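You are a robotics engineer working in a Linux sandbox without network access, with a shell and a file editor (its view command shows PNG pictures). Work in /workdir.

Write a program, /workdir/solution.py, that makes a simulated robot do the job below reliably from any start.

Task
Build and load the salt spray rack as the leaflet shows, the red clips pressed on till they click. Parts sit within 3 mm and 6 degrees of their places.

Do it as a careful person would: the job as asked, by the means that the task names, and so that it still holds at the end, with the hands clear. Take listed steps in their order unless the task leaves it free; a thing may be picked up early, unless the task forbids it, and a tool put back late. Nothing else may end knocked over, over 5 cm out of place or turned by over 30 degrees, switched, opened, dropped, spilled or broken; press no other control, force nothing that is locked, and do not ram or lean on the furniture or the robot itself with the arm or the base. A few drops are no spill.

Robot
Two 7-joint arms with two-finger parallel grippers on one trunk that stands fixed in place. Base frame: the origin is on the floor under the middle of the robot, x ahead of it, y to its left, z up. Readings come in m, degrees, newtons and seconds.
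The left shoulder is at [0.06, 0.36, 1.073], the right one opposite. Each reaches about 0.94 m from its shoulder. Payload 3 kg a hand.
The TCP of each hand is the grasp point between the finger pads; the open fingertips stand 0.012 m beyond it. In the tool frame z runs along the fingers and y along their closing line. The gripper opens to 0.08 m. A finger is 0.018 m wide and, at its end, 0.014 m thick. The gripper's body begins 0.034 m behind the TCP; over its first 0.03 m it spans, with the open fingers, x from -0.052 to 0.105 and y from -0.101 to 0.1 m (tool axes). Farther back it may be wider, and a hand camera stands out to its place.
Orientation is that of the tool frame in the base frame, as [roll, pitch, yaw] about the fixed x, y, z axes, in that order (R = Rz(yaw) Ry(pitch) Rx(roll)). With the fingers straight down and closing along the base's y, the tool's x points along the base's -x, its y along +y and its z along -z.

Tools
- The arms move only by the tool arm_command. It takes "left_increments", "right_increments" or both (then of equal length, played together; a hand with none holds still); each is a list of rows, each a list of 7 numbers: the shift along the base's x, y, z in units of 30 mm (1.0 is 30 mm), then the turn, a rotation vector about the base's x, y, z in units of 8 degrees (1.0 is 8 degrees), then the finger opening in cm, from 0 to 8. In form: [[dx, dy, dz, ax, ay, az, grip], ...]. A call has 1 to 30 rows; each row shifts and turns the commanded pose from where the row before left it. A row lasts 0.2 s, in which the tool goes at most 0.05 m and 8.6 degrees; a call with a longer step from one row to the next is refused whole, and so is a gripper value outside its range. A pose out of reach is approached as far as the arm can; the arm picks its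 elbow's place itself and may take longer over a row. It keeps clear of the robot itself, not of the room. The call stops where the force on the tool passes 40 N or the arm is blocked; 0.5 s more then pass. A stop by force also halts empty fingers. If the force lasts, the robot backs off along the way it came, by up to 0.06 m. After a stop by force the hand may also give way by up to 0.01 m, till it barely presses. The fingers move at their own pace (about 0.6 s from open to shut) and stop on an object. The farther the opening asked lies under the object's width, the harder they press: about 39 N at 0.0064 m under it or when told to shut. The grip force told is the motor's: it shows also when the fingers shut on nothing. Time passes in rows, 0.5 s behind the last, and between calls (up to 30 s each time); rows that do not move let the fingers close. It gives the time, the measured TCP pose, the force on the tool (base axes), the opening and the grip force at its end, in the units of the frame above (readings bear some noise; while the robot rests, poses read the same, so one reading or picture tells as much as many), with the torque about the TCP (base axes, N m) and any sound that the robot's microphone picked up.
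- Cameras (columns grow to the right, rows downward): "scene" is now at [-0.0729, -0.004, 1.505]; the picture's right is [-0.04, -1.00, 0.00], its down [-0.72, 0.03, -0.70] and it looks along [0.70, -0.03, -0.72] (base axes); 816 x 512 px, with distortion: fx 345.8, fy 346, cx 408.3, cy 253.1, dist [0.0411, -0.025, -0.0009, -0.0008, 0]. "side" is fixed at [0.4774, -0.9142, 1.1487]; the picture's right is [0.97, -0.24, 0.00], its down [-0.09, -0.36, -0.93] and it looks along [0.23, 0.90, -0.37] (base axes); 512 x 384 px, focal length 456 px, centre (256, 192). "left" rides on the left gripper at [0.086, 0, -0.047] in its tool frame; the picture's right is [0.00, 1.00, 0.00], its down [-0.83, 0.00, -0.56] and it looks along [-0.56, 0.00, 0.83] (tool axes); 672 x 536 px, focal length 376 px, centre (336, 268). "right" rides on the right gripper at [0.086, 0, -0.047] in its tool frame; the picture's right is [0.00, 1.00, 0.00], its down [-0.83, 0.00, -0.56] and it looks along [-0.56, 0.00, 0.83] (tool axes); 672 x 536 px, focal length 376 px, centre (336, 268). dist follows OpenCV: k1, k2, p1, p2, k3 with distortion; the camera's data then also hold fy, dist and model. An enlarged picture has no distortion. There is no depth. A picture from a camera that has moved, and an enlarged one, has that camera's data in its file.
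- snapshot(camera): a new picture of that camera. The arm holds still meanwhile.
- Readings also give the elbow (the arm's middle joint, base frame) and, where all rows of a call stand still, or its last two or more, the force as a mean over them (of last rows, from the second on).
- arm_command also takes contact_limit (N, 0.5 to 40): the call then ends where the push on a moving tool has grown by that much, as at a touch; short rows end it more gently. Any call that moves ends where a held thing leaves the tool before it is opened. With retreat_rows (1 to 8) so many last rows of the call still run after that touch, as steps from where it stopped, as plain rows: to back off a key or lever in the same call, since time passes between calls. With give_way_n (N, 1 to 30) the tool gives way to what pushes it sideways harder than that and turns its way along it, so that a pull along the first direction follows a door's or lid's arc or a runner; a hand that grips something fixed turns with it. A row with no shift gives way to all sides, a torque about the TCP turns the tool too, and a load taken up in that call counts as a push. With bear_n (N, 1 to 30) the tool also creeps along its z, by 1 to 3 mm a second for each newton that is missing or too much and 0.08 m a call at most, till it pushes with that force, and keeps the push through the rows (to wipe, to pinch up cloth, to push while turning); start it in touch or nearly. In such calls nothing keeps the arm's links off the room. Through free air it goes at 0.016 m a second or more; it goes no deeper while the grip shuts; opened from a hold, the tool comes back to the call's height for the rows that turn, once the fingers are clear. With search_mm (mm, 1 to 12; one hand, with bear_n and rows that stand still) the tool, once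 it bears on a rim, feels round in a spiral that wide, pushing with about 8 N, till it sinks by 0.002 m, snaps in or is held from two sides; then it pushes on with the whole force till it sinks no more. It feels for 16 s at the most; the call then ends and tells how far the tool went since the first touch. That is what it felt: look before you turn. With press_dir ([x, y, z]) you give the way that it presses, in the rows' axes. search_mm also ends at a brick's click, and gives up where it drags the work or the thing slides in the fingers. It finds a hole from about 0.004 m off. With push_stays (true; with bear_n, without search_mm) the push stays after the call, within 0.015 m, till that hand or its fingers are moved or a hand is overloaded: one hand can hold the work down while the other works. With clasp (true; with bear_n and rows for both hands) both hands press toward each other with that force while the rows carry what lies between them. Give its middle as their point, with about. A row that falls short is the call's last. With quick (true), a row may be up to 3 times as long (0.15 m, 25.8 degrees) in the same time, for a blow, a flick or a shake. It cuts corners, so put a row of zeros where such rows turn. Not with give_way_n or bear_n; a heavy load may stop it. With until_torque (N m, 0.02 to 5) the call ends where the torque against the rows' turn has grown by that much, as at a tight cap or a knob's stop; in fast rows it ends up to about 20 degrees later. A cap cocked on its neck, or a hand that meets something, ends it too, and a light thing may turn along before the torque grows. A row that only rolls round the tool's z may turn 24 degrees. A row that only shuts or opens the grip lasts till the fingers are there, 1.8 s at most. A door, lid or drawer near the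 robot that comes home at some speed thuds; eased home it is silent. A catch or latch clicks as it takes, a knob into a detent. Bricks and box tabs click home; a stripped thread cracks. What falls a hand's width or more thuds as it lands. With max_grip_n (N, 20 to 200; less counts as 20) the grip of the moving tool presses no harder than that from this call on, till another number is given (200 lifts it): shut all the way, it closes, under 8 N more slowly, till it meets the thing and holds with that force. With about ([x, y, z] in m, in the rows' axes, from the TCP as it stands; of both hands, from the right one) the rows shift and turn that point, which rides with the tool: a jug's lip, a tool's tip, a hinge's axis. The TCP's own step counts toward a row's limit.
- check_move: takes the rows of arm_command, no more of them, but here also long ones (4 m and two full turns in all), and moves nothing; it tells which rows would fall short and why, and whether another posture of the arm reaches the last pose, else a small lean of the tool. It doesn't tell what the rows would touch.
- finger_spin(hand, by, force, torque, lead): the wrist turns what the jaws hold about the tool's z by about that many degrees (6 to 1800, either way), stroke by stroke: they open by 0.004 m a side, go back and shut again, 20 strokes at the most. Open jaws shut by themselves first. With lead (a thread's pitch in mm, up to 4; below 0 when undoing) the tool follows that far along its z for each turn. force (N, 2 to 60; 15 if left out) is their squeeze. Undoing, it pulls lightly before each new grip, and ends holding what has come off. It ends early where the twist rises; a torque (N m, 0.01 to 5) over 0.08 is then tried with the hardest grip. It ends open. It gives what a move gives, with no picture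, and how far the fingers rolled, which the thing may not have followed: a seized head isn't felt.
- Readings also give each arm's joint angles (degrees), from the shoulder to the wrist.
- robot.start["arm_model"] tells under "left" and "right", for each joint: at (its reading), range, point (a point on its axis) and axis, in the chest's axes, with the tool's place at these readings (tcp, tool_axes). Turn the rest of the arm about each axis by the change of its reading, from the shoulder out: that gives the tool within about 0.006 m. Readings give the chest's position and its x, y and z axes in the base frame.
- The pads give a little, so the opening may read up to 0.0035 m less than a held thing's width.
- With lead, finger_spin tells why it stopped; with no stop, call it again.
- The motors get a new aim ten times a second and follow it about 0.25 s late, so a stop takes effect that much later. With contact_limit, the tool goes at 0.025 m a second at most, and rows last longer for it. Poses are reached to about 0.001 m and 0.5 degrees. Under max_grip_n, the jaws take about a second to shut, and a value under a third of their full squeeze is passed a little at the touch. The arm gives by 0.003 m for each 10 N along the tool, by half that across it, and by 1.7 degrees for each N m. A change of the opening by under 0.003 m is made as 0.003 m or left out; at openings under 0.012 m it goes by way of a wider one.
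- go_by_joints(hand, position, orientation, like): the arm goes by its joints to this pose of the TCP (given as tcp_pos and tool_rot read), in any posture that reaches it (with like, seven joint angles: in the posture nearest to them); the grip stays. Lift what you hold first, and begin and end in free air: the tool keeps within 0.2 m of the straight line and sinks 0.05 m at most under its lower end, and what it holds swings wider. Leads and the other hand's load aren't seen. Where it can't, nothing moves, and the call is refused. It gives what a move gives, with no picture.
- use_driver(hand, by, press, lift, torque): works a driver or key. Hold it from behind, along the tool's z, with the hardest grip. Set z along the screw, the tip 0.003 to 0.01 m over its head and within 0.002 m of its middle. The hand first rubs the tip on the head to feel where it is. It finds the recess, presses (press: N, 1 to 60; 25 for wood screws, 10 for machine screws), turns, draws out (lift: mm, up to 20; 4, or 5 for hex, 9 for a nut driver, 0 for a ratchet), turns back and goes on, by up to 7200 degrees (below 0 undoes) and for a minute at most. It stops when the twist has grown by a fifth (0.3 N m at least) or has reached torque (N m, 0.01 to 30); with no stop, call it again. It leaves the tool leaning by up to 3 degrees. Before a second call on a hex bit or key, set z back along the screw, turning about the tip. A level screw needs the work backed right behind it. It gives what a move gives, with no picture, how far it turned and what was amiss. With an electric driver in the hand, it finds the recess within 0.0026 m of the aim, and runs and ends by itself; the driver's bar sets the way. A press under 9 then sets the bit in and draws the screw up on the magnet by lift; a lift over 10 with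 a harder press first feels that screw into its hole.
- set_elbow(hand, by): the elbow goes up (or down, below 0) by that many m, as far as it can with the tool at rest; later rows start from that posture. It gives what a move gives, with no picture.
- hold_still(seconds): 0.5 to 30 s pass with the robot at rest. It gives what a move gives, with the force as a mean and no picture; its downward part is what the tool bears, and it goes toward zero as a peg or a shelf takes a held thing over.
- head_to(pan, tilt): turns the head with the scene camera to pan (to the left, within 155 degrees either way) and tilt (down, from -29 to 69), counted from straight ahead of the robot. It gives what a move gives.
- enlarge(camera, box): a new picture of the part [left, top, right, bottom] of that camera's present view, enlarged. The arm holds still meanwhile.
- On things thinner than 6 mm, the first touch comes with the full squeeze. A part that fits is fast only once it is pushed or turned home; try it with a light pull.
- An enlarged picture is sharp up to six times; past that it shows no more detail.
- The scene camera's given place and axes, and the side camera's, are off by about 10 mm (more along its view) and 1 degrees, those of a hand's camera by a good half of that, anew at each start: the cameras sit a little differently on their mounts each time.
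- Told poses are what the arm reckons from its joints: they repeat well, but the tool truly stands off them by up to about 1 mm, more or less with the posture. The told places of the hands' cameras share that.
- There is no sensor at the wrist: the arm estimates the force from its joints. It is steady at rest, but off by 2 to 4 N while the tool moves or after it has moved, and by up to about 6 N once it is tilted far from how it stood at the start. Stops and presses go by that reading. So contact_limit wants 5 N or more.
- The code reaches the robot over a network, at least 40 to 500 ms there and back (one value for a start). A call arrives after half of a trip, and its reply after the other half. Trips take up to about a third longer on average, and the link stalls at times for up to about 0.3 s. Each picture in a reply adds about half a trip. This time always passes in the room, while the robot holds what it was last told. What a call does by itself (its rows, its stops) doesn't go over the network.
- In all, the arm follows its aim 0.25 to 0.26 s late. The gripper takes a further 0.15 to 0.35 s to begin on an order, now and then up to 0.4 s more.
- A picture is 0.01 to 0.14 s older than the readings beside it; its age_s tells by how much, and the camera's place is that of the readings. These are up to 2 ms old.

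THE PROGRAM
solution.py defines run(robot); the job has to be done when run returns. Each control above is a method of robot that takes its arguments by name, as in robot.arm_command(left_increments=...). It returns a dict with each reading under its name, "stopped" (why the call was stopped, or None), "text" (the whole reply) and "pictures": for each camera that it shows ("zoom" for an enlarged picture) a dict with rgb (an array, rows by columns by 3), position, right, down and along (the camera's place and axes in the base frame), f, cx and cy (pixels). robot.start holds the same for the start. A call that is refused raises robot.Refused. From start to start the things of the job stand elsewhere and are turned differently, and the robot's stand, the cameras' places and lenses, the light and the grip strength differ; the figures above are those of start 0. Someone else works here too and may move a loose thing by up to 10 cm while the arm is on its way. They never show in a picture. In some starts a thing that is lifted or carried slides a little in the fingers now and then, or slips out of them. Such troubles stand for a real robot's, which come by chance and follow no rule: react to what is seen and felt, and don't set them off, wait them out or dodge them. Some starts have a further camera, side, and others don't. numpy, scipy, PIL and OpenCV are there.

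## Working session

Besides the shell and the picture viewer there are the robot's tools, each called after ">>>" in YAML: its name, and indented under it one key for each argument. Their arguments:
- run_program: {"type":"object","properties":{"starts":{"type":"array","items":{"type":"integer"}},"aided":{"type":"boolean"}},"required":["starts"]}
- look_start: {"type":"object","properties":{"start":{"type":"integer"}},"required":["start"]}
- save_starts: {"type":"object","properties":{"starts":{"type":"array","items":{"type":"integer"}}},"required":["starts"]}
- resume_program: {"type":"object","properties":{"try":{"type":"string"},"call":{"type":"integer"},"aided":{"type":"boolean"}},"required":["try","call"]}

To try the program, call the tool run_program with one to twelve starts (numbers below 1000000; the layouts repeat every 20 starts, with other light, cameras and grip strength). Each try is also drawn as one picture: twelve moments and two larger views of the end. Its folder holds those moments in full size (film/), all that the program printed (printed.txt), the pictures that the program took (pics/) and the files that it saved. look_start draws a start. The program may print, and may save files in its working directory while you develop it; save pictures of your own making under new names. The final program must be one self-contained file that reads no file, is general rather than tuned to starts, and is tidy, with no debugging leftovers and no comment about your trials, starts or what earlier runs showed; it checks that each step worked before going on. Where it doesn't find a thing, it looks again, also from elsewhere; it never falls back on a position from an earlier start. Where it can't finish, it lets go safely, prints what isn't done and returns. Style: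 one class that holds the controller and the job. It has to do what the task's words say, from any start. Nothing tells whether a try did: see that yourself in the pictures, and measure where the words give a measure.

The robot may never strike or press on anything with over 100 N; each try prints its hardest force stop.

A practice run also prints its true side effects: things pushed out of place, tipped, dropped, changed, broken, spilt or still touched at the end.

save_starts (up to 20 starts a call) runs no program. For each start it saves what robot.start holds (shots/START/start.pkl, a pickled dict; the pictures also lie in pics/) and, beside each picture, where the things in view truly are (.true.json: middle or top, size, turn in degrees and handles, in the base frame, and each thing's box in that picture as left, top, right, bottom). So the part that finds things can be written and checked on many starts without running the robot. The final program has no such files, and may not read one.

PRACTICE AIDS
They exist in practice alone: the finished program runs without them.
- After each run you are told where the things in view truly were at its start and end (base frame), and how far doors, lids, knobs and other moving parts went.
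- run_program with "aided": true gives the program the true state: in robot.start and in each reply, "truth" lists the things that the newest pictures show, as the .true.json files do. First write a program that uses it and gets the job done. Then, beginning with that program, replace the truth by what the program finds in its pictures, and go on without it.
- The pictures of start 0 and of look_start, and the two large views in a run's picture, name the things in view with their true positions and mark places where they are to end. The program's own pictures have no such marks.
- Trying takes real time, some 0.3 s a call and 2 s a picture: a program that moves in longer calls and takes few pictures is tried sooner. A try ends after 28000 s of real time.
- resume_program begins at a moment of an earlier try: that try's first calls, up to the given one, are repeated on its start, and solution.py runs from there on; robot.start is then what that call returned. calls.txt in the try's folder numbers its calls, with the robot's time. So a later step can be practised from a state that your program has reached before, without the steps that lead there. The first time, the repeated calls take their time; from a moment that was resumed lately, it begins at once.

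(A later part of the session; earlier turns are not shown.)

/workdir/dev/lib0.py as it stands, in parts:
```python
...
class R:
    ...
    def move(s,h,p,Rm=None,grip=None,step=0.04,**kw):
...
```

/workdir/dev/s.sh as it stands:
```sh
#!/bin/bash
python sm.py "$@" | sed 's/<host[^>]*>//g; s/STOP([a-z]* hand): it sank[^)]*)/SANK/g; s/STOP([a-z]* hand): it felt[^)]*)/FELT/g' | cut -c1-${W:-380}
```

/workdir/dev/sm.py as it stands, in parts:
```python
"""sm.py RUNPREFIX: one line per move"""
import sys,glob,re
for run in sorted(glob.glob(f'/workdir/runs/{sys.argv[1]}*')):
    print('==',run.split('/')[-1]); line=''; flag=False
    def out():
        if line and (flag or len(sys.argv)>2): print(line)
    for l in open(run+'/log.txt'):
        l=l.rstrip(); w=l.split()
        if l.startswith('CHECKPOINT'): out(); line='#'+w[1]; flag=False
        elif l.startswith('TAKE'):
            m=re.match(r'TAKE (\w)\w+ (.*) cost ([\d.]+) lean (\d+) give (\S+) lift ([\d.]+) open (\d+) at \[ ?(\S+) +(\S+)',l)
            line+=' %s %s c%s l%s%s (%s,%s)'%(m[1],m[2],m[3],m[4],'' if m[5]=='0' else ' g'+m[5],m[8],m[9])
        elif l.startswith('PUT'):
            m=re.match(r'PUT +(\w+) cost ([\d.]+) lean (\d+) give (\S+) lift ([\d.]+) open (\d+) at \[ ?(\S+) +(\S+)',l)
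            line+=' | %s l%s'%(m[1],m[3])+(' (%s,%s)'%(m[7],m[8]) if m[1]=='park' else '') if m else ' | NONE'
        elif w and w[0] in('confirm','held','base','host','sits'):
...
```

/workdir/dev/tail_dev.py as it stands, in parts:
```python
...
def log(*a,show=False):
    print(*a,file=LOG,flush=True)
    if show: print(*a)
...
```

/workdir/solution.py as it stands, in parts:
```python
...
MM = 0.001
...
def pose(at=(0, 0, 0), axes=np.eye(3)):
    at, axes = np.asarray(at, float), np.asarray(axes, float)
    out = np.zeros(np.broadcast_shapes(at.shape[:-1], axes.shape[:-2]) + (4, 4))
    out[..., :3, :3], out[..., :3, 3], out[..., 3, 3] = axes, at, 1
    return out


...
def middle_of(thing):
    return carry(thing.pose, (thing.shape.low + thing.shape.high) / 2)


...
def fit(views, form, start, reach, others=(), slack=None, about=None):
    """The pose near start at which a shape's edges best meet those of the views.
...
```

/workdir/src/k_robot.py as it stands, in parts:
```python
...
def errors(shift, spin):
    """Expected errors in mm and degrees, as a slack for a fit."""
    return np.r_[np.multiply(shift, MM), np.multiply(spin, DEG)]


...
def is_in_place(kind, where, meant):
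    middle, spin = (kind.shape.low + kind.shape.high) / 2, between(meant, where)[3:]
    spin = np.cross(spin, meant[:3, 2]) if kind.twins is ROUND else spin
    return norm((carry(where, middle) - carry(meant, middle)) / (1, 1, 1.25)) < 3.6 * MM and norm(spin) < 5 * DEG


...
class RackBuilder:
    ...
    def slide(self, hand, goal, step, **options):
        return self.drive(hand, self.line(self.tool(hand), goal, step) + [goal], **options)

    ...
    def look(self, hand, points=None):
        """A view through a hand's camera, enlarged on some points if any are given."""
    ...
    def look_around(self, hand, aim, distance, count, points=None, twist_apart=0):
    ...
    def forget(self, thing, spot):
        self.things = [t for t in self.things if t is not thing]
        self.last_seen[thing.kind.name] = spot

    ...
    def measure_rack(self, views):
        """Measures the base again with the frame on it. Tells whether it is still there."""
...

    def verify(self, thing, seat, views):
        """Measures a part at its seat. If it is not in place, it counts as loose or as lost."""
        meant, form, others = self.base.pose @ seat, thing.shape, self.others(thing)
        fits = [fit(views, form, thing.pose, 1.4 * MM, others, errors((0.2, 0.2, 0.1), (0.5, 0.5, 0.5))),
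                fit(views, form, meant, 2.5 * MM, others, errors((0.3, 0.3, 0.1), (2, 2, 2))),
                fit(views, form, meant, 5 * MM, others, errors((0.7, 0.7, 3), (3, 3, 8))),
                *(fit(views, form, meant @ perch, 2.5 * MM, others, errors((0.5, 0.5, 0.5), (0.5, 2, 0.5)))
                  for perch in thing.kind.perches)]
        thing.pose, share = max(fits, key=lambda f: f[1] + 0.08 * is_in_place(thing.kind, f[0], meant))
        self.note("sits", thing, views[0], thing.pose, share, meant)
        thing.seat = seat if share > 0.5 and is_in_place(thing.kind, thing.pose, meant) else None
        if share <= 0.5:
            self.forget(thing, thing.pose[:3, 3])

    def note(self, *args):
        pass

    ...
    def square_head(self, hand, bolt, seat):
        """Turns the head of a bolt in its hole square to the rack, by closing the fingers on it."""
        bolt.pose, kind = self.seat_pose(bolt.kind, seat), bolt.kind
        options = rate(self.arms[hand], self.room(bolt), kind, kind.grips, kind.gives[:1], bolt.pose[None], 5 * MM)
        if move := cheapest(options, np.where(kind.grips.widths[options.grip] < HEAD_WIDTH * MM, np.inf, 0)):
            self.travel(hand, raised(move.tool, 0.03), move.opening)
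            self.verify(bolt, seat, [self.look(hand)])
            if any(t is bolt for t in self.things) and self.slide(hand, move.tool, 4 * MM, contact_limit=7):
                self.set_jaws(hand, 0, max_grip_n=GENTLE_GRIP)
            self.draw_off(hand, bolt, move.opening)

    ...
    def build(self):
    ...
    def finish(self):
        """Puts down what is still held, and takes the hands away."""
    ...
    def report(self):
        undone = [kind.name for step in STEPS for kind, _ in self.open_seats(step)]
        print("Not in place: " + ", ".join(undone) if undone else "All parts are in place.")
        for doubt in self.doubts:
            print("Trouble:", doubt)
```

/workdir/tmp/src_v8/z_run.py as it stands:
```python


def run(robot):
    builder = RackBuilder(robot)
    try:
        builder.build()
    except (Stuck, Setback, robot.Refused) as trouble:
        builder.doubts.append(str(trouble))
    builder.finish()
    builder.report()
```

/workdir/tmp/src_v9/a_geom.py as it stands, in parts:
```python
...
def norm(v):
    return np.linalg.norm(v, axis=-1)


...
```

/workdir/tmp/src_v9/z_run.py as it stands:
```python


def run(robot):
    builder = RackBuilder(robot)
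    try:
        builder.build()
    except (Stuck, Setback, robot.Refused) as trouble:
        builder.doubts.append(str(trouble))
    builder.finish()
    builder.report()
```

```bash
cd /workdir; echo '{}' > tmp/cfg.json; cd dev; W=420 ./s.sh 035 all
```

```text
== 035_start120
#344 l zinc bolt c14.7 l40 (0.564,-0.003) <held 0.56 0.2mm 2deg> | seat l48 <held 0.63 0.8mm 2deg> short 16.0 short 16.1 SANK short -0.4 <sits zinc bolt 0.71 0.7mm 4deg> <sits zinc bolt 0.67 1.2mm 4deg>
#395 STUCK stop seated 12 of 15, calls 397, sim 1070 s, real 151 s
```

>>> run_program:
  starts: [140,150,151,152,142,143]

```text
start 140: the program ran to its end; ended at 756 s after 338 calls; force stops 0; side effects: none; picture: runs/036_start140/film.png
truly, at the start (base frame, m): rack cheek middle [0.638, 0.307, 0.785], turned -96.0 degrees; hanger bar middle [0.738, 0.211, 0.764], turned -96.0 degrees; rack cheek middle [0.631, 0.243, 0.785], turned -96.0 degrees; hanger bar middle [0.796, 0.204, 0.764], turned -96.0 degrees; zinc sample bolt middle [0.768, -0.295, 0.774], turned -30.0 degrees; zinc sample bolt middle [0.614, -0.454, 0.748], turned -28.0 degrees; passivated sample bolt middle [0.622, -0.22, 0.774], turned -70.0 degrees; passivated sample bolt middle [0.712, -0.19, 0.766], turned -168.0 degrees; oxide sample bolt middle [0.666, -0.277, 0.774], turned -150.0 degrees; oxide sample bolt middle [0.863, -0.39, 0.766], turned 131.0 degrees; fog collector middle [0.735, -0.24, 0.778], turned -90.0 degrees; fog funnel middle [0.579, -0.4, 0.779], turned 87.0 degrees; reference panel middle [0.735, -0.378, 0.783], turned -90.0 degrees; locking clip middle [0.888, 0.232, 0.748], turned 79.0 degrees; locking clip middle [0.663, 0.131, 0.756], turned -5.0 degrees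; frame board middle [0.694, 0.216, 0.751], turned -96.0 degrees
truly, at the end (base frame, m): rack cheek middle [0.768, 0.035, 0.791], turned 90.0 degrees; hanger bar middle [0.742, -0.05, 0.822], turned -90.0 degrees; rack cheek middle [0.768, -0.135, 0.791], turned -90.0 degrees; hanger bar middle [0.794, -0.05, 0.822], turned -90.0 degrees; zinc sample bolt middle [0.794, -0.001, 0.81], turned -150.0 degrees; zinc sample bolt middle [0.741, 0.0, 0.81], turned 150.0 degrees; passivated sample bolt middle [0.795, -0.05, 0.81], turned 90.0 degrees; passivated sample bolt middle [0.742, -0.05, 0.81], turned -151.0 degrees; oxide sample bolt middle [0.795, -0.1, 0.81], turned 90.0 degrees; oxide sample bolt middle [0.742, -0.1, 0.81], turned 30.0 degrees; fog collector middle [0.681, 0.02, 0.784], turned 35.0 degrees; fog funnel middle [0.681, 0.02, 0.81], turned 125.0 degrees; reference panel middle [0.686, -0.105, 0.79], turned 90.0 degrees; locking clip middle [0.768, -0.135, 0.83], turned -90.0 degrees; locking clip middle [0.768, 0.035, 0.83], turned 90.0 degrees; specimen board middle [0.7, -0.31, 0.756], turned -90.0 degrees
survey done, missing []
SETBACK #135 the clip is not where it was
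seated 15 of 15, calls 338, sim 756 s, real 922 s

start 150: the program ran to its end; ended at 655 s after 306 calls; force stops 0; side effects: none; picture: runs/036_start150/film.png
truly, at the start (base frame, m): rack cheek middle [0.643, 0.443, 0.785], turned -95.0 degrees; hanger bar middle [0.745, 0.347, 0.764], turned -95.0 degrees; rack cheek middle [0.637, 0.378, 0.785], turned -95.0 degrees; hanger bar middle [0.893, 0.356, 0.751], turned -10.0 degrees; zinc sample bolt middle [0.553, -0.061, 0.766], turned -136.0 degrees; zinc sample bolt middle [0.653, -0.339, 0.766], turned -35.0 degrees; passivated sample bolt middle [0.602, -0.168, 0.774], turned 159.0 degrees; passivated sample bolt middle [0.667, -0.107, 0.774], turned 55.0 degrees; oxide sample bolt middle [0.661, -0.173, 0.774], turned -179.0 degrees; oxide sample bolt middle [0.601, -0.242, 0.774], turned -44.0 degrees; fog collector middle [0.735, -0.14, 0.778], turned -90.0 degrees; fog funnel middle [0.87, -0.16, 0.771], turned -52.0 degrees; reference panel middle [0.735, -0.278, 0.783], turned -90.0 degrees; locking clip middle [0.627, 0.319, 0.763], turned -95.0 degrees; locking clip middle [0.568, -0.004, 0.748], turned 84.0 degrees; frame board middle [0.7, 0.352, 0.751], turned -95.0 degrees
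truly, at the end (base frame, m): rack cheek middle [0.768, 0.135, 0.791], turned 90.0 degrees; hanger bar middle [0.794, 0.051, 0.822], turned -90.0 degrees; rack cheek middle [0.768, -0.035, 0.791], turned -90.0 degrees; hanger bar middle [0.741, 0.051, 0.822], turned -90.0 degrees; zinc sample bolt middle [0.793, 0.101, 0.81], turned -150.0 degrees; zinc sample bolt middle [0.742, 0.1, 0.81], turned -150.0 degrees; passivated sample bolt middle [0.793, 0.051, 0.81], turned -150.0 degrees; passivated sample bolt middle [0.741, 0.051, 0.81], turned 90.0 degrees; oxide sample bolt middle [0.794, 0.001, 0.81], turned -150.0 degrees; oxide sample bolt middle [0.741, 0.002, 0.81], turned -90.0 degrees; fog collector middle [0.68, 0.12, 0.784], turned 34.0 degrees; fog funnel middle [0.68, 0.12, 0.81], turned -31.0 degrees; reference panel middle [0.686, -0.005, 0.79], turned -90.0 degrees; locking clip middle [0.768, -0.035, 0.83], turned 90.0 degrees; locking clip middle [0.768, 0.135, 0.83], turned -90.0 degrees; frame board middle [0.7, 0.352, 0.751], turned -95.0 degrees
survey done, missing []
seated 15 of 15, calls 306, sim 655 s, real 821 s

start 151: the program ran to its end; ended at 1040 s after 457 calls; force stops 0; side effects: none; picture: runs/036_start151/film.png
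truly, at the start (base frame, m): rack cheek middle [0.696, 0.449, 0.785], turned -88.0 degrees; hanger bar middle [0.807, 0.405, 0.764], turned 81.0 degrees; rack cheek middle [0.699, 0.384, 0.785], turned -88.0 degrees; hanger bar middle [0.908, 0.423, 0.752], turned 109.0 degrees; zinc sample bolt middle [0.686, -0.3, 0.748], turned -65.0 degrees; zinc sample bolt middle [0.749, -0.301, 0.766], turned 95.0 degrees; passivated sample bolt middle [0.645, -0.018, 0.766], turned 18.0 degrees; passivated sample bolt middle [0.74, -0.043, 0.753], turned -162.0 degrees; oxide sample bolt middle [0.716, -0.134, 0.774], turned -1.0 degrees; oxide sample bolt middle [0.685, -0.181, 0.774], turned -125.0 degrees; fog collector middle [0.785, -0.09, 0.778], turned -90.0 degrees; fog funnel middle [0.868, -0.255, 0.779], turned 1.0 degrees; reference panel middle [0.785, -0.228, 0.783], turned -90.0 degrees; locking clip middle [0.696, 0.324, 0.763], turned -88.0 degrees; locking clip middle [0.624, 0.235, 0.75], turned -106.0 degrees; specimen board middle [0.75, -0.16, 0.756], turned -90.0 degrees
truly, at the end (base frame, m): rack cheek middle [0.818, 0.015, 0.791], turned -90.0 degrees; hanger bar middle [0.844, 0.101, 0.822], turned 90.0 degrees; rack cheek middle [0.818, 0.185, 0.791], turned 90.0 degrees; hanger bar middle [0.792, 0.099, 0.822], turned 90.0 degrees; zinc sample bolt middle [0.844, 0.151, 0.81], turned -30.0 degrees; zinc sample bolt middle [0.791, 0.149, 0.81], turned 149.0 degrees; passivated sample bolt middle [0.844, 0.1, 0.81], turned -150.0 degrees; passivated sample bolt middle [0.792, 0.099, 0.81], turned 28.0 degrees; oxide sample bolt middle [0.791, 0.049, 0.81], turned 30.0 degrees; oxide sample bolt middle [0.844, 0.051, 0.81], turned -90.0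 degrees; fog collector middle [0.729, 0.17, 0.784], turned -110.0 degrees; fog funnel middle [0.729, 0.17, 0.81], turned 40.0 degrees; reference panel middle [0.735, 0.045, 0.79], turned -90.0 degrees; locking clip middle [0.818, 0.015, 0.83], turned 90.0 degrees; locking clip middle [0.818, 0.185, 0.83], turned 90.0 degrees
survey done, missing []
SETBACK #49 the hand was stopped on its way
SETBACK #80 the cheek slid in the fingers
SETBACK #208 the clip did not go in
SETBACK #217 the clip did not go in
SETBACK #221 the clip slid in the fingers
SETBACK #237 the hand was stopped on its way
seated 15 of 15, calls 457, sim 1040 s, real 1278 s

start 152: the program ran to its end; ended at 808 s after 319 calls; force stops 0; side effects: none; picture: runs/036_start152/film.png
truly, at the start (base frame, m): rack cheek middle [0.617, 0.343, 0.785], turned -85.0 degrees; hanger bar middle [0.734, 0.269, 0.764], turned -85.0 degrees; rack cheek middle [0.623, 0.279, 0.785], turned -85.0 degrees; hanger bar middle [0.884, 0.221, 0.746], turned 93.0 degrees; zinc sample bolt middle [0.535, -0.239, 0.746], turned -93.0 degrees; zinc sample bolt middle [0.725, -0.405, 0.766], turned -54.0 degrees; passivated sample bolt middle [0.564, -0.138, 0.766], turned -20.0 degrees; passivated sample bolt middle [0.665, -0.19, 0.774], turned -90.0 degrees; oxide sample bolt middle [0.732, -0.261, 0.774], turned 99.0 degrees; oxide sample bolt middle [0.628, -0.234, 0.774], turned 136.0 degrees; fog collector middle [0.714, -0.169, 0.778], turned 61.0 degrees; fog funnel middle [0.887, -0.217, 0.771], turned 42.0 degrees; reference panel middle [0.735, -0.328, 0.783], turned -90.0 degrees; locking clip middle [0.82, 0.279, 0.756], turned 8.0 degrees; locking clip middle [0.586, -0.062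, 0.748], turned 17.0 degrees; frame board middle [0.689, 0.265, 0.751], turned -85.0 degrees
truly, at the end (base frame, m): rack cheek middle [0.768, -0.085, 0.791], turned 90.0 degrees; hanger bar middle [0.794, 0.001, 0.822], turned -90.0 degrees; rack cheek middle [0.768, 0.085, 0.791], turned -90.0 degrees; hanger bar middle [0.742, 0.001, 0.822], turned 90.0 degrees; zinc sample bolt middle [0.742, 0.05, 0.81], turned -87.0 degrees; zinc sample bolt middle [0.793, 0.051, 0.81], turned -87.0 degrees; passivated sample bolt middle [0.743, 0.0, 0.81], turned 150.0 degrees; passivated sample bolt middle [0.794, 0.001, 0.81], turned 91.0 degrees; oxide sample bolt middle [0.794, -0.05, 0.81], turned 150.0 degrees; oxide sample bolt middle [0.742, -0.049, 0.81], turned 31.0 degrees; fog collector middle [0.679, 0.07, 0.784], turned 37.0 degrees; fog funnel middle [0.679, 0.07, 0.81], turned 67.0 degrees; reference panel middle [0.686, -0.055, 0.79], turned -90.0 degrees; locking clip middle [0.768, -0.085, 0.83], turned 90.0 degrees; locking clip middle [0.768, 0.086, 0.83], turned -90.0 degrees
survey done, missing []
seated 15 of 15, calls 319, sim 807 s, real 988 s

start 142: the program ran to its end; ended at 1013 s after 408 calls; force stops 0; side effects: none; picture: runs/036_start142/film.png
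truly, at the start (base frame, m): rack cheek middle [0.697, 0.305, 0.785], turned -88.0 degrees; hanger bar middle [0.805, 0.254, 0.764], turned -97.0 degrees; rack cheek middle [0.699, 0.24, 0.785], turned -88.0 degrees; hanger bar middle [0.868, 0.226, 0.764], turned -88.0 degrees; zinc sample bolt middle [0.584, -0.323, 0.766], turned 166.0 degrees; zinc sample bolt middle [0.686, -0.45, 0.766], turned -126.0 degrees; passivated sample bolt middle [0.671, -0.172, 0.748], turned 64.0 degrees; passivated sample bolt middle [0.725, -0.208, 0.774], turned 89.0 degrees; oxide sample bolt middle [0.74, -0.313, 0.774], turned -104.0 degrees; oxide sample bolt middle [0.629, -0.297, 0.774], turned 68.0 degrees; fog collector middle [0.785, -0.24, 0.778], turned -90.0 degrees; fog funnel middle [0.919, -0.331, 0.771], turned -154.0 degrees; reference panel middle [0.785, -0.378, 0.783], turned -90.0 degrees; locking clip middle [0.606, 0.198, 0.748], turned -2.0 degrees; locking clip middle [0.62, 0.071, 0.748], turned -39.0 degrees; frame board middle [0.765, 0.222, 0.751], turned -88.0 degrees
truly, at the end (base frame, m): rack cheek middle [0.818, 0.035, 0.791], turned 90.0 degrees; hanger bar middle [0.792, -0.051, 0.822], turned -90.0 degrees; rack cheek middle [0.818, -0.135, 0.791], turned -90.0 degrees; hanger bar middle [0.844, -0.05, 0.822], turned -90.0 degrees; zinc sample bolt middle [0.844, 0.001, 0.81], turned 149.0 degrees; zinc sample bolt middle [0.792, -0.001, 0.81], turned -31.0 degrees; passivated sample bolt middle [0.791, -0.051, 0.81], turned 29.0 degrees; passivated sample bolt middle [0.844, -0.05, 0.81], turned 90.0 degrees; oxide sample bolt middle [0.844, -0.1, 0.81], turned 150.0 degrees; oxide sample bolt middle [0.791, -0.101, 0.81], turned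 -150.0 degrees; fog collector middle [0.729, 0.02, 0.784], turned 28.0 degrees; fog funnel middle [0.729, 0.02, 0.811], turned -127.0 degrees; reference panel middle [0.735, -0.105, 0.79], turned -90.0 degrees; locking clip middle [0.818, 0.035, 0.83], turned 90.0 degrees; locking clip middle [0.818, -0.135, 0.83], turned -90.0 degrees
survey done, missing []
SETBACK #129 the hand was stopped on its way
SETBACK #159 the clip slid in the fingers
SETBACK #162 the hand was stopped on its way
SETBACK #295 the black bolt slid in the fingers
SETBACK #323 the yellow bolt did not go in
seated 15 of 15, calls 408, sim 1012 s, real 1174 s

start 143: the program ran to its end; ended at 838 s after 375 calls; force stops 0; side effects: none; picture: runs/036_start143/film.png
truly, at the start (base frame, m): rack cheek middle [0.669, 0.388, 0.785], turned -95.0 degrees; hanger bar middle [0.748, 0.299, 0.763], turned -103.0 degrees; rack cheek middle [0.663, 0.323, 0.785], turned -95.0 degrees; hanger bar middle [0.872, 0.346, 0.752], turned 72.0 degrees; zinc sample bolt middle [0.623, -0.307, 0.774], turned -55.0 degrees; zinc sample bolt middle [0.645, -0.385, 0.766], turned -21.0 degrees; passivated sample bolt middle [0.628, -0.212, 0.774], turned 20.0 degrees; passivated sample bolt middle [0.664, -0.153, 0.774], turned 4.0 degrees; oxide sample bolt middle [0.664, -0.251, 0.774], turned -88.0 degrees; oxide sample bolt middle [0.862, -0.279, 0.748], turned -58.0 degrees; fog collector middle [0.732, -0.178, 0.778], turned -88.0 degrees; fog funnel middle [0.824, -0.226, 0.779], turned 31.0 degrees; reference panel middle [0.737, -0.316, 0.783], turned -88.0 degrees; locking clip middle [0.652, 0.264, 0.763], turned -95.0 degrees; locking clip middle [0.599, 0.18, 0.748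], turned 81.0 degrees; frame board middle [0.726, 0.297, 0.751], turned -95.0 degrees
truly, at the end (base frame, m): rack cheek middle [0.768, 0.085, 0.791], turned -90.0 degrees; hanger bar middle [0.793, -0.001, 0.822], turned -90.0 degrees; rack cheek middle [0.767, -0.085, 0.791], turned -90.0 degrees; hanger bar middle [0.741, 0.001, 0.822], turned -90.0 degrees; zinc sample bolt middle [0.741, 0.05, 0.81], turned 90.0 degrees; zinc sample bolt middle [0.793, 0.048, 0.81], turned 30.0 degrees; passivated sample bolt middle [0.741, 0.001, 0.81], turned 30.0 degrees; passivated sample bolt middle [0.793, -0.001, 0.81], turned -29.0 degrees; oxide sample bolt middle [0.793, -0.051, 0.81], turned 151.0 degrees; oxide sample bolt middle [0.741, -0.05, 0.81], turned -151.0 degrees; fog collector middle [0.68, 0.07, 0.784], turned -120.0 degrees; fog funnel middle [0.68, 0.07, 0.811], turned 45.0 degrees; reference panel middle [0.685, -0.055, 0.79], turned 90.0 degrees; locking clip middle [0.767, -0.085, 0.83], turned 90.0 degrees; locking clip middle [0.768, 0.085, 0.83], turned -90.0 degrees
survey done, missing []
SETBACK #184 the yellow bolt did not come up
SETBACK #282 the black bolt did not come up
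seated 15 of 15, calls 375, sim 838 s, real 1024 s
```

```bash
cd /workdir; cat tmp/cfg.json; cp -r src tmp/src_v10; cd dev; W=520 ./s.sh 036
```

```text
{}
== 036_start140
 survey done, missing []
#71 l bar c2.9 l30 (0.799,0.231) | seat l30 
#86 l bar c0.2 l10 (0.738,0.211) | seat l10 
#114 l clip c4.9 l45 (0.644,0.416) | seat l45 short 3.0 snap(Fz 2.8)
#132 DRAG l clip cost 36 [0.67  0.14  0.778] [ -68. -138.    0.] l46 <confirm 0.35 1.1mm 4deg> SETBACK #135 the clip is not where it was
#168 l clip c3.9 l50 (0.659,0.405) | seat l40 short 2.8 snap(Fz 2.8)
#184 r zinc bolt c4.0 l15 (0.769,-0.295) | seat l15 <base 0.84 3.7mm 0deg>
#262 r zinc bolt c16.8 l46 (0.612,-0.458) <held 0.62 0.1mm 0deg> | seat l40
#330 seated 15 of 15, calls 338, sim 756 s, real 922 s
== 036_start142
 survey done, missing []
#88 l bar c22.8 l13 g-8 (0.868,0.225) <held 0.92 0.4mm 6deg> | park l11 (0.656,-0.03)
#101 r bar c8.8 l30 (0.655,0.017) | seat l30 
#119 l clip c19.1 l40 (0.606,0.045) | park l50 (0.666,0.37) LEFT@[0.6656, 0.3705, 0.8827] SETBACK #129 the hand was stopped on its way
#149 l clip c10.7 l45 (0.691,0.422) | seat l45 <held 0.80 6.3mm 3deg> SETBACK #159 the clip slid in the fingers | park l43 (0.639,-0.098) LEFT@[0.6377, -0.0986, 0.8416] SETBACK #162 the hand was stopped on its way
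#163 r clip c10.1 l65 g-4 (0.638,-0.101) | seat l25 short 2.8 snap(Fz 3.0)
#221 l zinc bolt c3.9 l30 (0.582,-0.323) <confirm 0.92 3.1mm 2deg> | seat l33 <base 0.85 2.0mm 0deg>
#286 r black bolt c3.1 l25 (0.63,-0.298) | seat l25 <held 0.90 4.5mm 2deg> SETBACK #295 the black bolt slid in the fingers | seat l23 short 41.1 short 41.1 SANK short -1.0
#306 l yellow bolt c20.2 l28 (0.671,-0.169) | seat l60 <held 0.76 1.1mm 5deg> short 12.4 short 12.3 short 9.9 SETBACK #323 the yellow bolt did not go in | park l23 (0.717,0.395) <held 0.63 1.2mm 7deg>
#330 l yellow bolt c13.1 l46 (0.719,0.394) <held 0.65 0.5mm 4deg> | seat l37 <sits yellow bolt 0.84 1.3mm 3deg>
#369 r collector c0.2 l10 (0.785,-0.241) | seat l10 <sits collector 0.91 2.6mm 1deg>
#399 <sits collector 0.89 3.3mm 2deg> seated 15 of 15, calls 408, sim 1012 s, real 1174 s
== 036_start143
 <recheck funnel share 0.53> survey done, missing []
#81 l bar c3.3 l19 g-4 (0.755,0.344) <held 0.91 0.8mm 5deg> | seat l11 
#96 l bar c8.1 l18 g-8 (0.858,0.302) | seat l19 
#178 r yellow bolt c2.2 l10 (0.628,-0.212) LEFT@[0.6285, -0.2117, 0.8394] SETBACK #184 the yellow bolt did not come up
#185 <recheck funnel share 0.51> <recheck black bolt share 0.58> r yellow bolt c2.2 l10 (0.664,-0.153) | seat l10
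#248 r funnel c10.7 l29 (0.823,-0.228) <confirm 0.91 1.3mm 3deg> | park l37 (0.692,-0.444)
#274 l black bolt c16.3 l37 (0.602,-0.076) LEFT@[0.6026, -0.0763, 0.7912] SETBACK #282 the black bolt did not come up
#283 l black bolt c24.5 l37 (0.598,-0.079) | seat l49 <base 0.83 1.5mm 0deg> <sits black bolt 0.84 0.6mm 4deg>
#367 <sits panel 0.75 2.3mm 2deg> <sits zinc bolt 0.63 1.0mm 2deg> <sits zinc bolt 0.62 0.3mm 0deg> seated 15 of 15, calls 375, sim 838 s, real 1024 s
== 036_start150
 survey done, missing []
#71 l bar c0.3 l10 (0.745,0.348) | seat l10 
#86 l bar c1.1 l17 (0.892,0.357) | seat l20  
#101 l clip c1.1 l25 (0.628,0.318) | seat l24  snap(Fz 2.4)
#200 r zinc bolt c3.8 l15 (0.653,-0.34) <confirm 0.90 1.6mm 3deg> | seat l15
#296 seated 15 of 15, calls 306, sim 655 s, real 821 s
== 036_start151
 survey done, missing []
#39 l cheek c0.7 l20 (0.7,0.384) | seat l20 LEFT@[0.8116, 0.1421, 0.8835] SETBACK #49 the hand was stopped on its way
#50 <recheck black bolt share 0.49> DRAG l cheek cost 17 [0.893 0.082 0.778] [ 3. 35.  0.] l37
#63 l cheek c28.2 l30 (0.856,0.107) | park l30 (0.672,0.58) <held 0.94 4.9mm 1deg> SETBACK #80 the cheek slid in the fingers | park l31 (0.701,0.562)
#87 l cheek c0.7 l20 (0.696,0.449) <confirm 0.90 2.4mm 1deg> | seat l20
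#133 DRAG l bar cost 29 [0.897 0.484 0.779] [-20.   8.   0.] l25
#139 l bar c15.1 l28 g-12 (0.887,0.472) <held 0.95 2.5mm 7deg> | seat l29 
#161 l clip c1.6 l30 (0.698,0.324) <confirm 0.93 3.5mm 1deg> | seat l29  snap(Fz 6.7)
#192 l clip c4.3 l50 (0.7,0.511) <held 0.72 1.5mm 4deg> | seat l37 short 12.1 short 12.1 short 11.5 SETBACK #208 the clip did not go in | seat l36 short 11.4 short 11.4 short 11.2 SETBACK #217 the clip did not go in | park l54 (0.702,0.528) <held 0.83 5.9mm 2deg> SETBACK #221 the clip slid in the fingers | park l52 (0.705,0.513)
#229 l clip c17.0 l50 (0.709,0.507) | seat l40 LEFT@[0.7969, 0.3135, 0.8683] SETBACK #237 the hand was stopped on its way
#238 l clip c8.3 l6 g-4 (0.776,0.449) | seat l5  short 7.4 short 0.4 snap(Fz 4.9)
#291 r zinc bolt c7.4 l35 (0.748,-0.302) <confirm 0.92 2.3mm 2deg> <held 0.84 1.6mm 3deg> | seat l38 <base 0.81 2.2mm 0deg>
#323 r zinc bolt c28.3 l52 (0.688,-0.305) <held 0.61 0.2mm 2deg> | park l32 (0.645,0.073) <held 0.61 0.5mm 2deg>
#353 DRAG l yellow bolt cost 13 [ 0.748 -0.049  0.778] [-21.   1.   0.] l42 <confirm 0.54 1.1mm 1deg>
#381 r yellow bolt c12.7 l36 (0.704,-0.382) | seat l48 <base 0.88 1.6mm 0deg>
#447 <sits black bolt 0.65 1.1mm 2deg> <sits zinc bolt 0.57 0.1mm 0deg> seated 15 of 15, calls 457, sim 1040 s, real 1278 s
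== 036_start152
 survey done, missing []
#72 l bar c1.3 l20 (0.734,0.271) | seat l20 
#87 l bar c13.6 l13 g8 (0.881,0.267) <held 0.92 0.9mm 8deg> | seat l13 
#239 l zinc bolt c17.2 l38 (0.531,-0.238) | seat l50 <base 0.91 1.6mm 0deg> short 11.4 short 11.4 SANK short -4.6 <sits zinc bolt 0.63 0.7mm 1deg>
#311 seated 15 of 15, calls 319, sim 807 s, real 988 s
```

```bash
cd /workdir; grep -h "sits collector\|sits panel\|sits funnel" runs/036_*/log.txt runs/031_*/log.txt runs/029_*/log.txt | cut -c1-100 | awk '{print}' | grep collector; grep -n -B3 -A1 "sits collector" runs/036_start142/log.txt | cut -c1-150; python - <<'E'
import glob,re,numpy as np
rows={}
for f in sorted(glob.glob('/workdir/runs/0[23]*/log.txt')):
    if int(f.split('/')[-2][:3])<25: continue
    for l in open(f):
        m=re.match(r'\s+sits (.*) share (\S+) moved \[(.*)\] \[(.*)\]',l)
        if m:
            d=np.array(m[3].split(),float); a=np.array(m[4].split(),float)
            rows.setdefault(m[1],[]).append((float(m[2]),np.linalg.norm(d/[1,1,1.25]),np.linalg.norm(a[:2]),abs(a[2])))
for k,v in rows.items():
    v=np.array(v); print(k,len(v),'share low',np.sort(v[:,0])[:5],'dist',np.round(np.sort(v[:,1])[-5:],1),'tilt',np.round(np.sort(v[:,2])[-4:],1),'yaw',np.round(np.sort(v[:,3])[-4:],1))
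E
```

```text
   sits collector share 0.91 moved [ 0.7 -0.3  1.9] [0.1 0.7 0. ]
   sits collector share 0.89 moved [ 0.4 -0.3  1.9] [ 0.2  0.3 -0. ]
   sits collector share 0.91 moved [0.9 0.1 2.4] [0.1 1.1 0.4]
   sits collector share 0.89 moved [-0.6 -0.6  3.2] [1.3 0.8 6.4]
   sits collector share 0.88 moved [ 0.5 -0.4  1.5] [ -0.1  -0.3 -30. ]
   sits collector share 0.82 moved [ 0.4 -0.5  1.9] [ -0.3   0.2 -30. ]
   sits collector share 0.90 moved [0.6 0.3 1.9] [0.1 0.8 1.9]
   sits collector share 0.87 moved [-0.  -0.   0.1] [-0.9  0.1  0.4]
   sits collector share 0.91 moved [-0.5  0.7  1.8] [  0.3  -1.2 -15. ]
   sits collector share 0.84 moved [0.2 0.5 1.6] [ 0.1  0.3 18.1]
   sits collector share 0.91 moved [-0.9  0.1  0.8] [-0.  -0.5 -1.2]
   sits collector share 0.87 moved [-0.6  0.2  1.5] [ 0.2 -0.6  3.2]
   sits collector share 0.91 moved [-0.2  0.   1.2] [  0.6  -0.5 -45.1]
   sits collector share 0.87 moved [-0.1 -0.4  0.1] [-0.9  0.1 -0.4]
   sits collector share 0.91 moved [-0.2  0.   0.9] [ -0.6   0.6 164.8]
   sits collector share 0.88 moved [ 0.1 -0.1  1. ] [ -0.5   0.7 164.9]
   sits collector share 0.88 moved [ 0.8 -0.7  2. ] [0.4 0.8 0.6]
   sits collector share 0.89 moved [-0.3 -0.6  4. ] [0.3 1.  2.1]
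   sits collector share 0.91 moved [-0.1 -0.2  0.8] [  0.5  -0.5 180. ]
   sits collector share 0.85 moved [-0.2 -0.3  0.9] [  -0.8    0.  -180. ]
   sits collector share 0.90 moved [0.3 0.2 1.2] [  0.6  -0.3 149.9]
   sits collector share 0.85 moved [-0.3  0.5  1.1] [-0.2  0.4  1.9]
   sits collector share 0.91 moved [ 0.8 -0.1  1.8] [ 0.3  0.8 -0.4]
   sits collector share 0.89 moved [-0.1 -0.1  2.2] [ 0.4  0.4 -3.6]
   sits collector share 0.91 moved [-0.5  0.4  2.2] [ 0.2 -0.2 -1. ]
   sits collector share 0.86 moved [ 0.2 -0.4  2.4] [ 0.7  0.3 -1.1]
   sits collector share 0.91 moved [0.7 0.6 2.1] [-0.4  0.8 -0.1]
   sits collector share 0.86 moved [0.2 0.2 3.3] [ 0.4  0.7 -2.1]
   sits collector share 0.90 moved [-0.5 -0.1  1.1] [ 0.1 -0.1 -1.5]
   sits collector share 0.85 moved [-0.1 -0.3  1.3] [ 0.   0.6 -1.4]
   sits collector share 0.89 moved [ 0.5 -0.2  2.8] [-0.2  0.7  0.2]
   sits collector share 0.88 moved [0.6 0.2 1.7] [ 0.4 -0.   2.5]
587-  #383 958s arm_c r n=5  pos [0.7287, 0.0199, 0.8435] F [1.4, -0.8, -1.1] op 0.04 gf 0.0 j [8, 56, 31, 75, -40, 50, -129] |   
588-  #384 look r off [-0.4 -0.4  0. ] [-0.1 -0.1 -0. ]
589-   base base share 0.93 moved [ 0.2 -0.2 -0. ] [ 0. -0.  0.]
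590:   sits collector share 0.91 moved [0.9 0.1 2.4] [0.1 1.1 0.4]
591-CHECKPOINT 384
--
624-   base base share 0.77 moved [ 0.8 -0.1 -0. ] [ 0.  0. -0.]
625-   sits funnel share 0.74 moved [-0.7 -0.8  0.1] [-0.8 -1.   1.9]
626-   sits panel share 0.89 moved [ 1.2  0.1 -0.5] [0.3 1.8 0.2]
627:   sits collector share 0.89 moved [-0.6 -0.6  3.2] [1.3 0.8 6.4]
628-   sits yellow bolt share 0.71 moved [ 0.6  0.1 -1. ] [ 0.   0.4 -0.7]
cheek 56 share low [0.83 0.85 0.86 0.86 0.87] dist [1.3 1.3 1.4 1.4 1.6] tilt [0.4 0.5 0.5 1.6] yaw [0.5 0.6 0.6 0.7]
bar 57 share low [0.61 0.91 0.92 0.93 0.93] dist [1.1 1.1 1.3 2.  5.8] tilt [2.  2.  2.9 4.6] yaw [0.3 0.3 0.3 0.9]
yellow bolt 124 share low [0.56 0.67 0.68 0.68 0.69] dist [1.6 1.6 1.7 1.9 2.2] tilt [1.5 1.6 1.6 1.8] yaw [ 3.4  3.9  4.3 14.7]
black bolt 118 share low [0.65 0.65 0.66 0.66 0.66] dist [1.6 1.7 1.7 1.7 1.8] tilt [1.5 1.6 1.6 2.4] yaw [ 2.3  2.8  4.  18.4]
zinc bolt 124 share low [0.57 0.6  0.61 0.62 0.63] dist [1.3 1.4 1.4 1.4 1.5] tilt [1.6 2.1 2.4 3.6] yaw [ 3.3  3.5  3.5 10.7]
panel 58 share low [0.69 0.72 0.73 0.74 0.75] dist [2.2 2.3 2.3 2.4 2.5] tilt [2.4 2.4 2.6 2.6] yaw [0.8 1.1 1.7 1.9]
collector 58 share low [0.81 0.82 0.83 0.84 0.84] dist [2.4 2.7 2.7 2.8 3.3] tilt [1.4 1.4 1.4 1.5] yaw [164.8 164.9 180.  180. ]
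funnel 59 share low [0.7  0.73 0.74 0.74 0.74] dist [1.2 1.2 1.3 1.6 2.1] tilt [1.1 1.3 1.9 2.4] yaw [120.1 120.2 134.8 164.6]
```

```bash
cd /workdir; python - <<'E'
p='src/k_robot.py'; s=open(p).read()
old=s[s.index("    def verify(self"):s.index("    def note(self")]
new='''    def measure_seated(self, thing, seat, views):
        """Measures a part at its seat. Tells whether it shows there."""
        meant, form, others = self.base.pose @ seat, thing.shape, self.others(thing)
        fits = [fit(views, form, thing.pose, 1.4 * MM, others, errors((0.2, 0.2, 0.1), (0.5, 0.5, 0.5))),
                fit(views, form, meant, 2.5 * MM, others, errors((0.3, 0.3, 0.1), (2, 2, 2))),
                fit(views, form, meant, 5 * MM, others, errors((0.7, 0.7, 3), (3, 3, 8))),
                *(fit(views, form, meant @ perch, 2.5 * MM, others, errors((0.5, 0.5, 0.5), (0.5, 2, 0.5)))
                  for perch in thing.kind.perches)]
        thing.pose, share = max(fits, key=lambda f: f[1] + 0.08 * is_in_place(thing.kind, f[0], meant))
        self.note("sits", thing, views[0], thing.pose, share, meant)
        return share > 0.5

    def verify(self, thing, seat, views):
        """Checks a part at its seat, if need be again from other sides. If it is not in place, it
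        counts as loose or as lost."""
        for again in (False, True):
            if again:
                views = self.look_around(self.working, middle_of(thing), 0.25, 3) or views
                self.measure_rack(views)
            shows = self.measure_seated(thing, seat, views)
            if shows and is_in_place(thing.kind, thing.pose, self.base.pose @ seat):
                thing.seat = seat
                return
        thing.seat = None
        if not shows:
            self.forget(thing, thing.pose[:3, 3])

'''
s=s.replace(old,new)
s=s.replace('''            self.verify(bolt, seat, [self.look(hand)])
            if any(t is bolt for t in self.things) and self.slide(hand, move.tool, 4 * MM, contact_limit=7):
''','''            shows = self.measure_seated(bolt, seat, [self.look(hand)])
            if shows and self.slide(hand, move.tool, 4 * MM, contact_limit=7):
''')
open(p,'w').write(s)
open('src/z_run.py','w').write('''

def run(robot):
    builder = RackBuilder(robot)
    try:
        builder.build()
    except Exception as trouble:
        builder.doubts.append(f"{type(trouble).__name__}: {trouble}")
    builder.finish()
    builder.report()
''')
open('dev/build.py','w').write('''import sys,glob,re
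src=''.join(open(f).read() for f in sorted(glob.glob('/workdir/src/*.py')))
if len(sys.argv)==1:
    src=src.replace("    def note(self, *args):\\n        pass\\n\\n","")
    src=re.sub(r"(?m)^ *self\\.note\\(.*\\n","",src).replace(" as setback:",":")
for t in sys.argv[1:]: src+='\\n\\n'+open(f'/workdir/dev/{t}.py').read()
open('/workdir/solution.py','w').write(src)
''')
E
python dev/build.py; python -m py_compile solution.py; python -m pyflakes solution.py 2>&1 | head; grep -n "note\|setback\b" solution.py | head; awk 'length>120{print FILENAME": "FNR": "length}' src/*.py; wc solution.py
```

```text
python3.13: No module named pyflakes
1083:    """Whether a held part's pose is known well enough to seat it. It takes more after each setback."""
src/c_vision.py: 155: 122
src/c_vision.py: 157: 125
src/c_vision.py: 158: 130
src/f_search.py: 19: 124
src/f_search.py: 44: 121
src/h_plan.py: 182: 135
src/h_plan.py: 236: 130
src/h_plan.py: 292: 122
src/k_robot.py: 233: 121
src/k_robot.py: 494: 125
src/k_robot.py: 501: 131
src/k_robot.py: 868: 122
src/k_robot.py: 870: 127
  2118  14079 113408 solution.py
```

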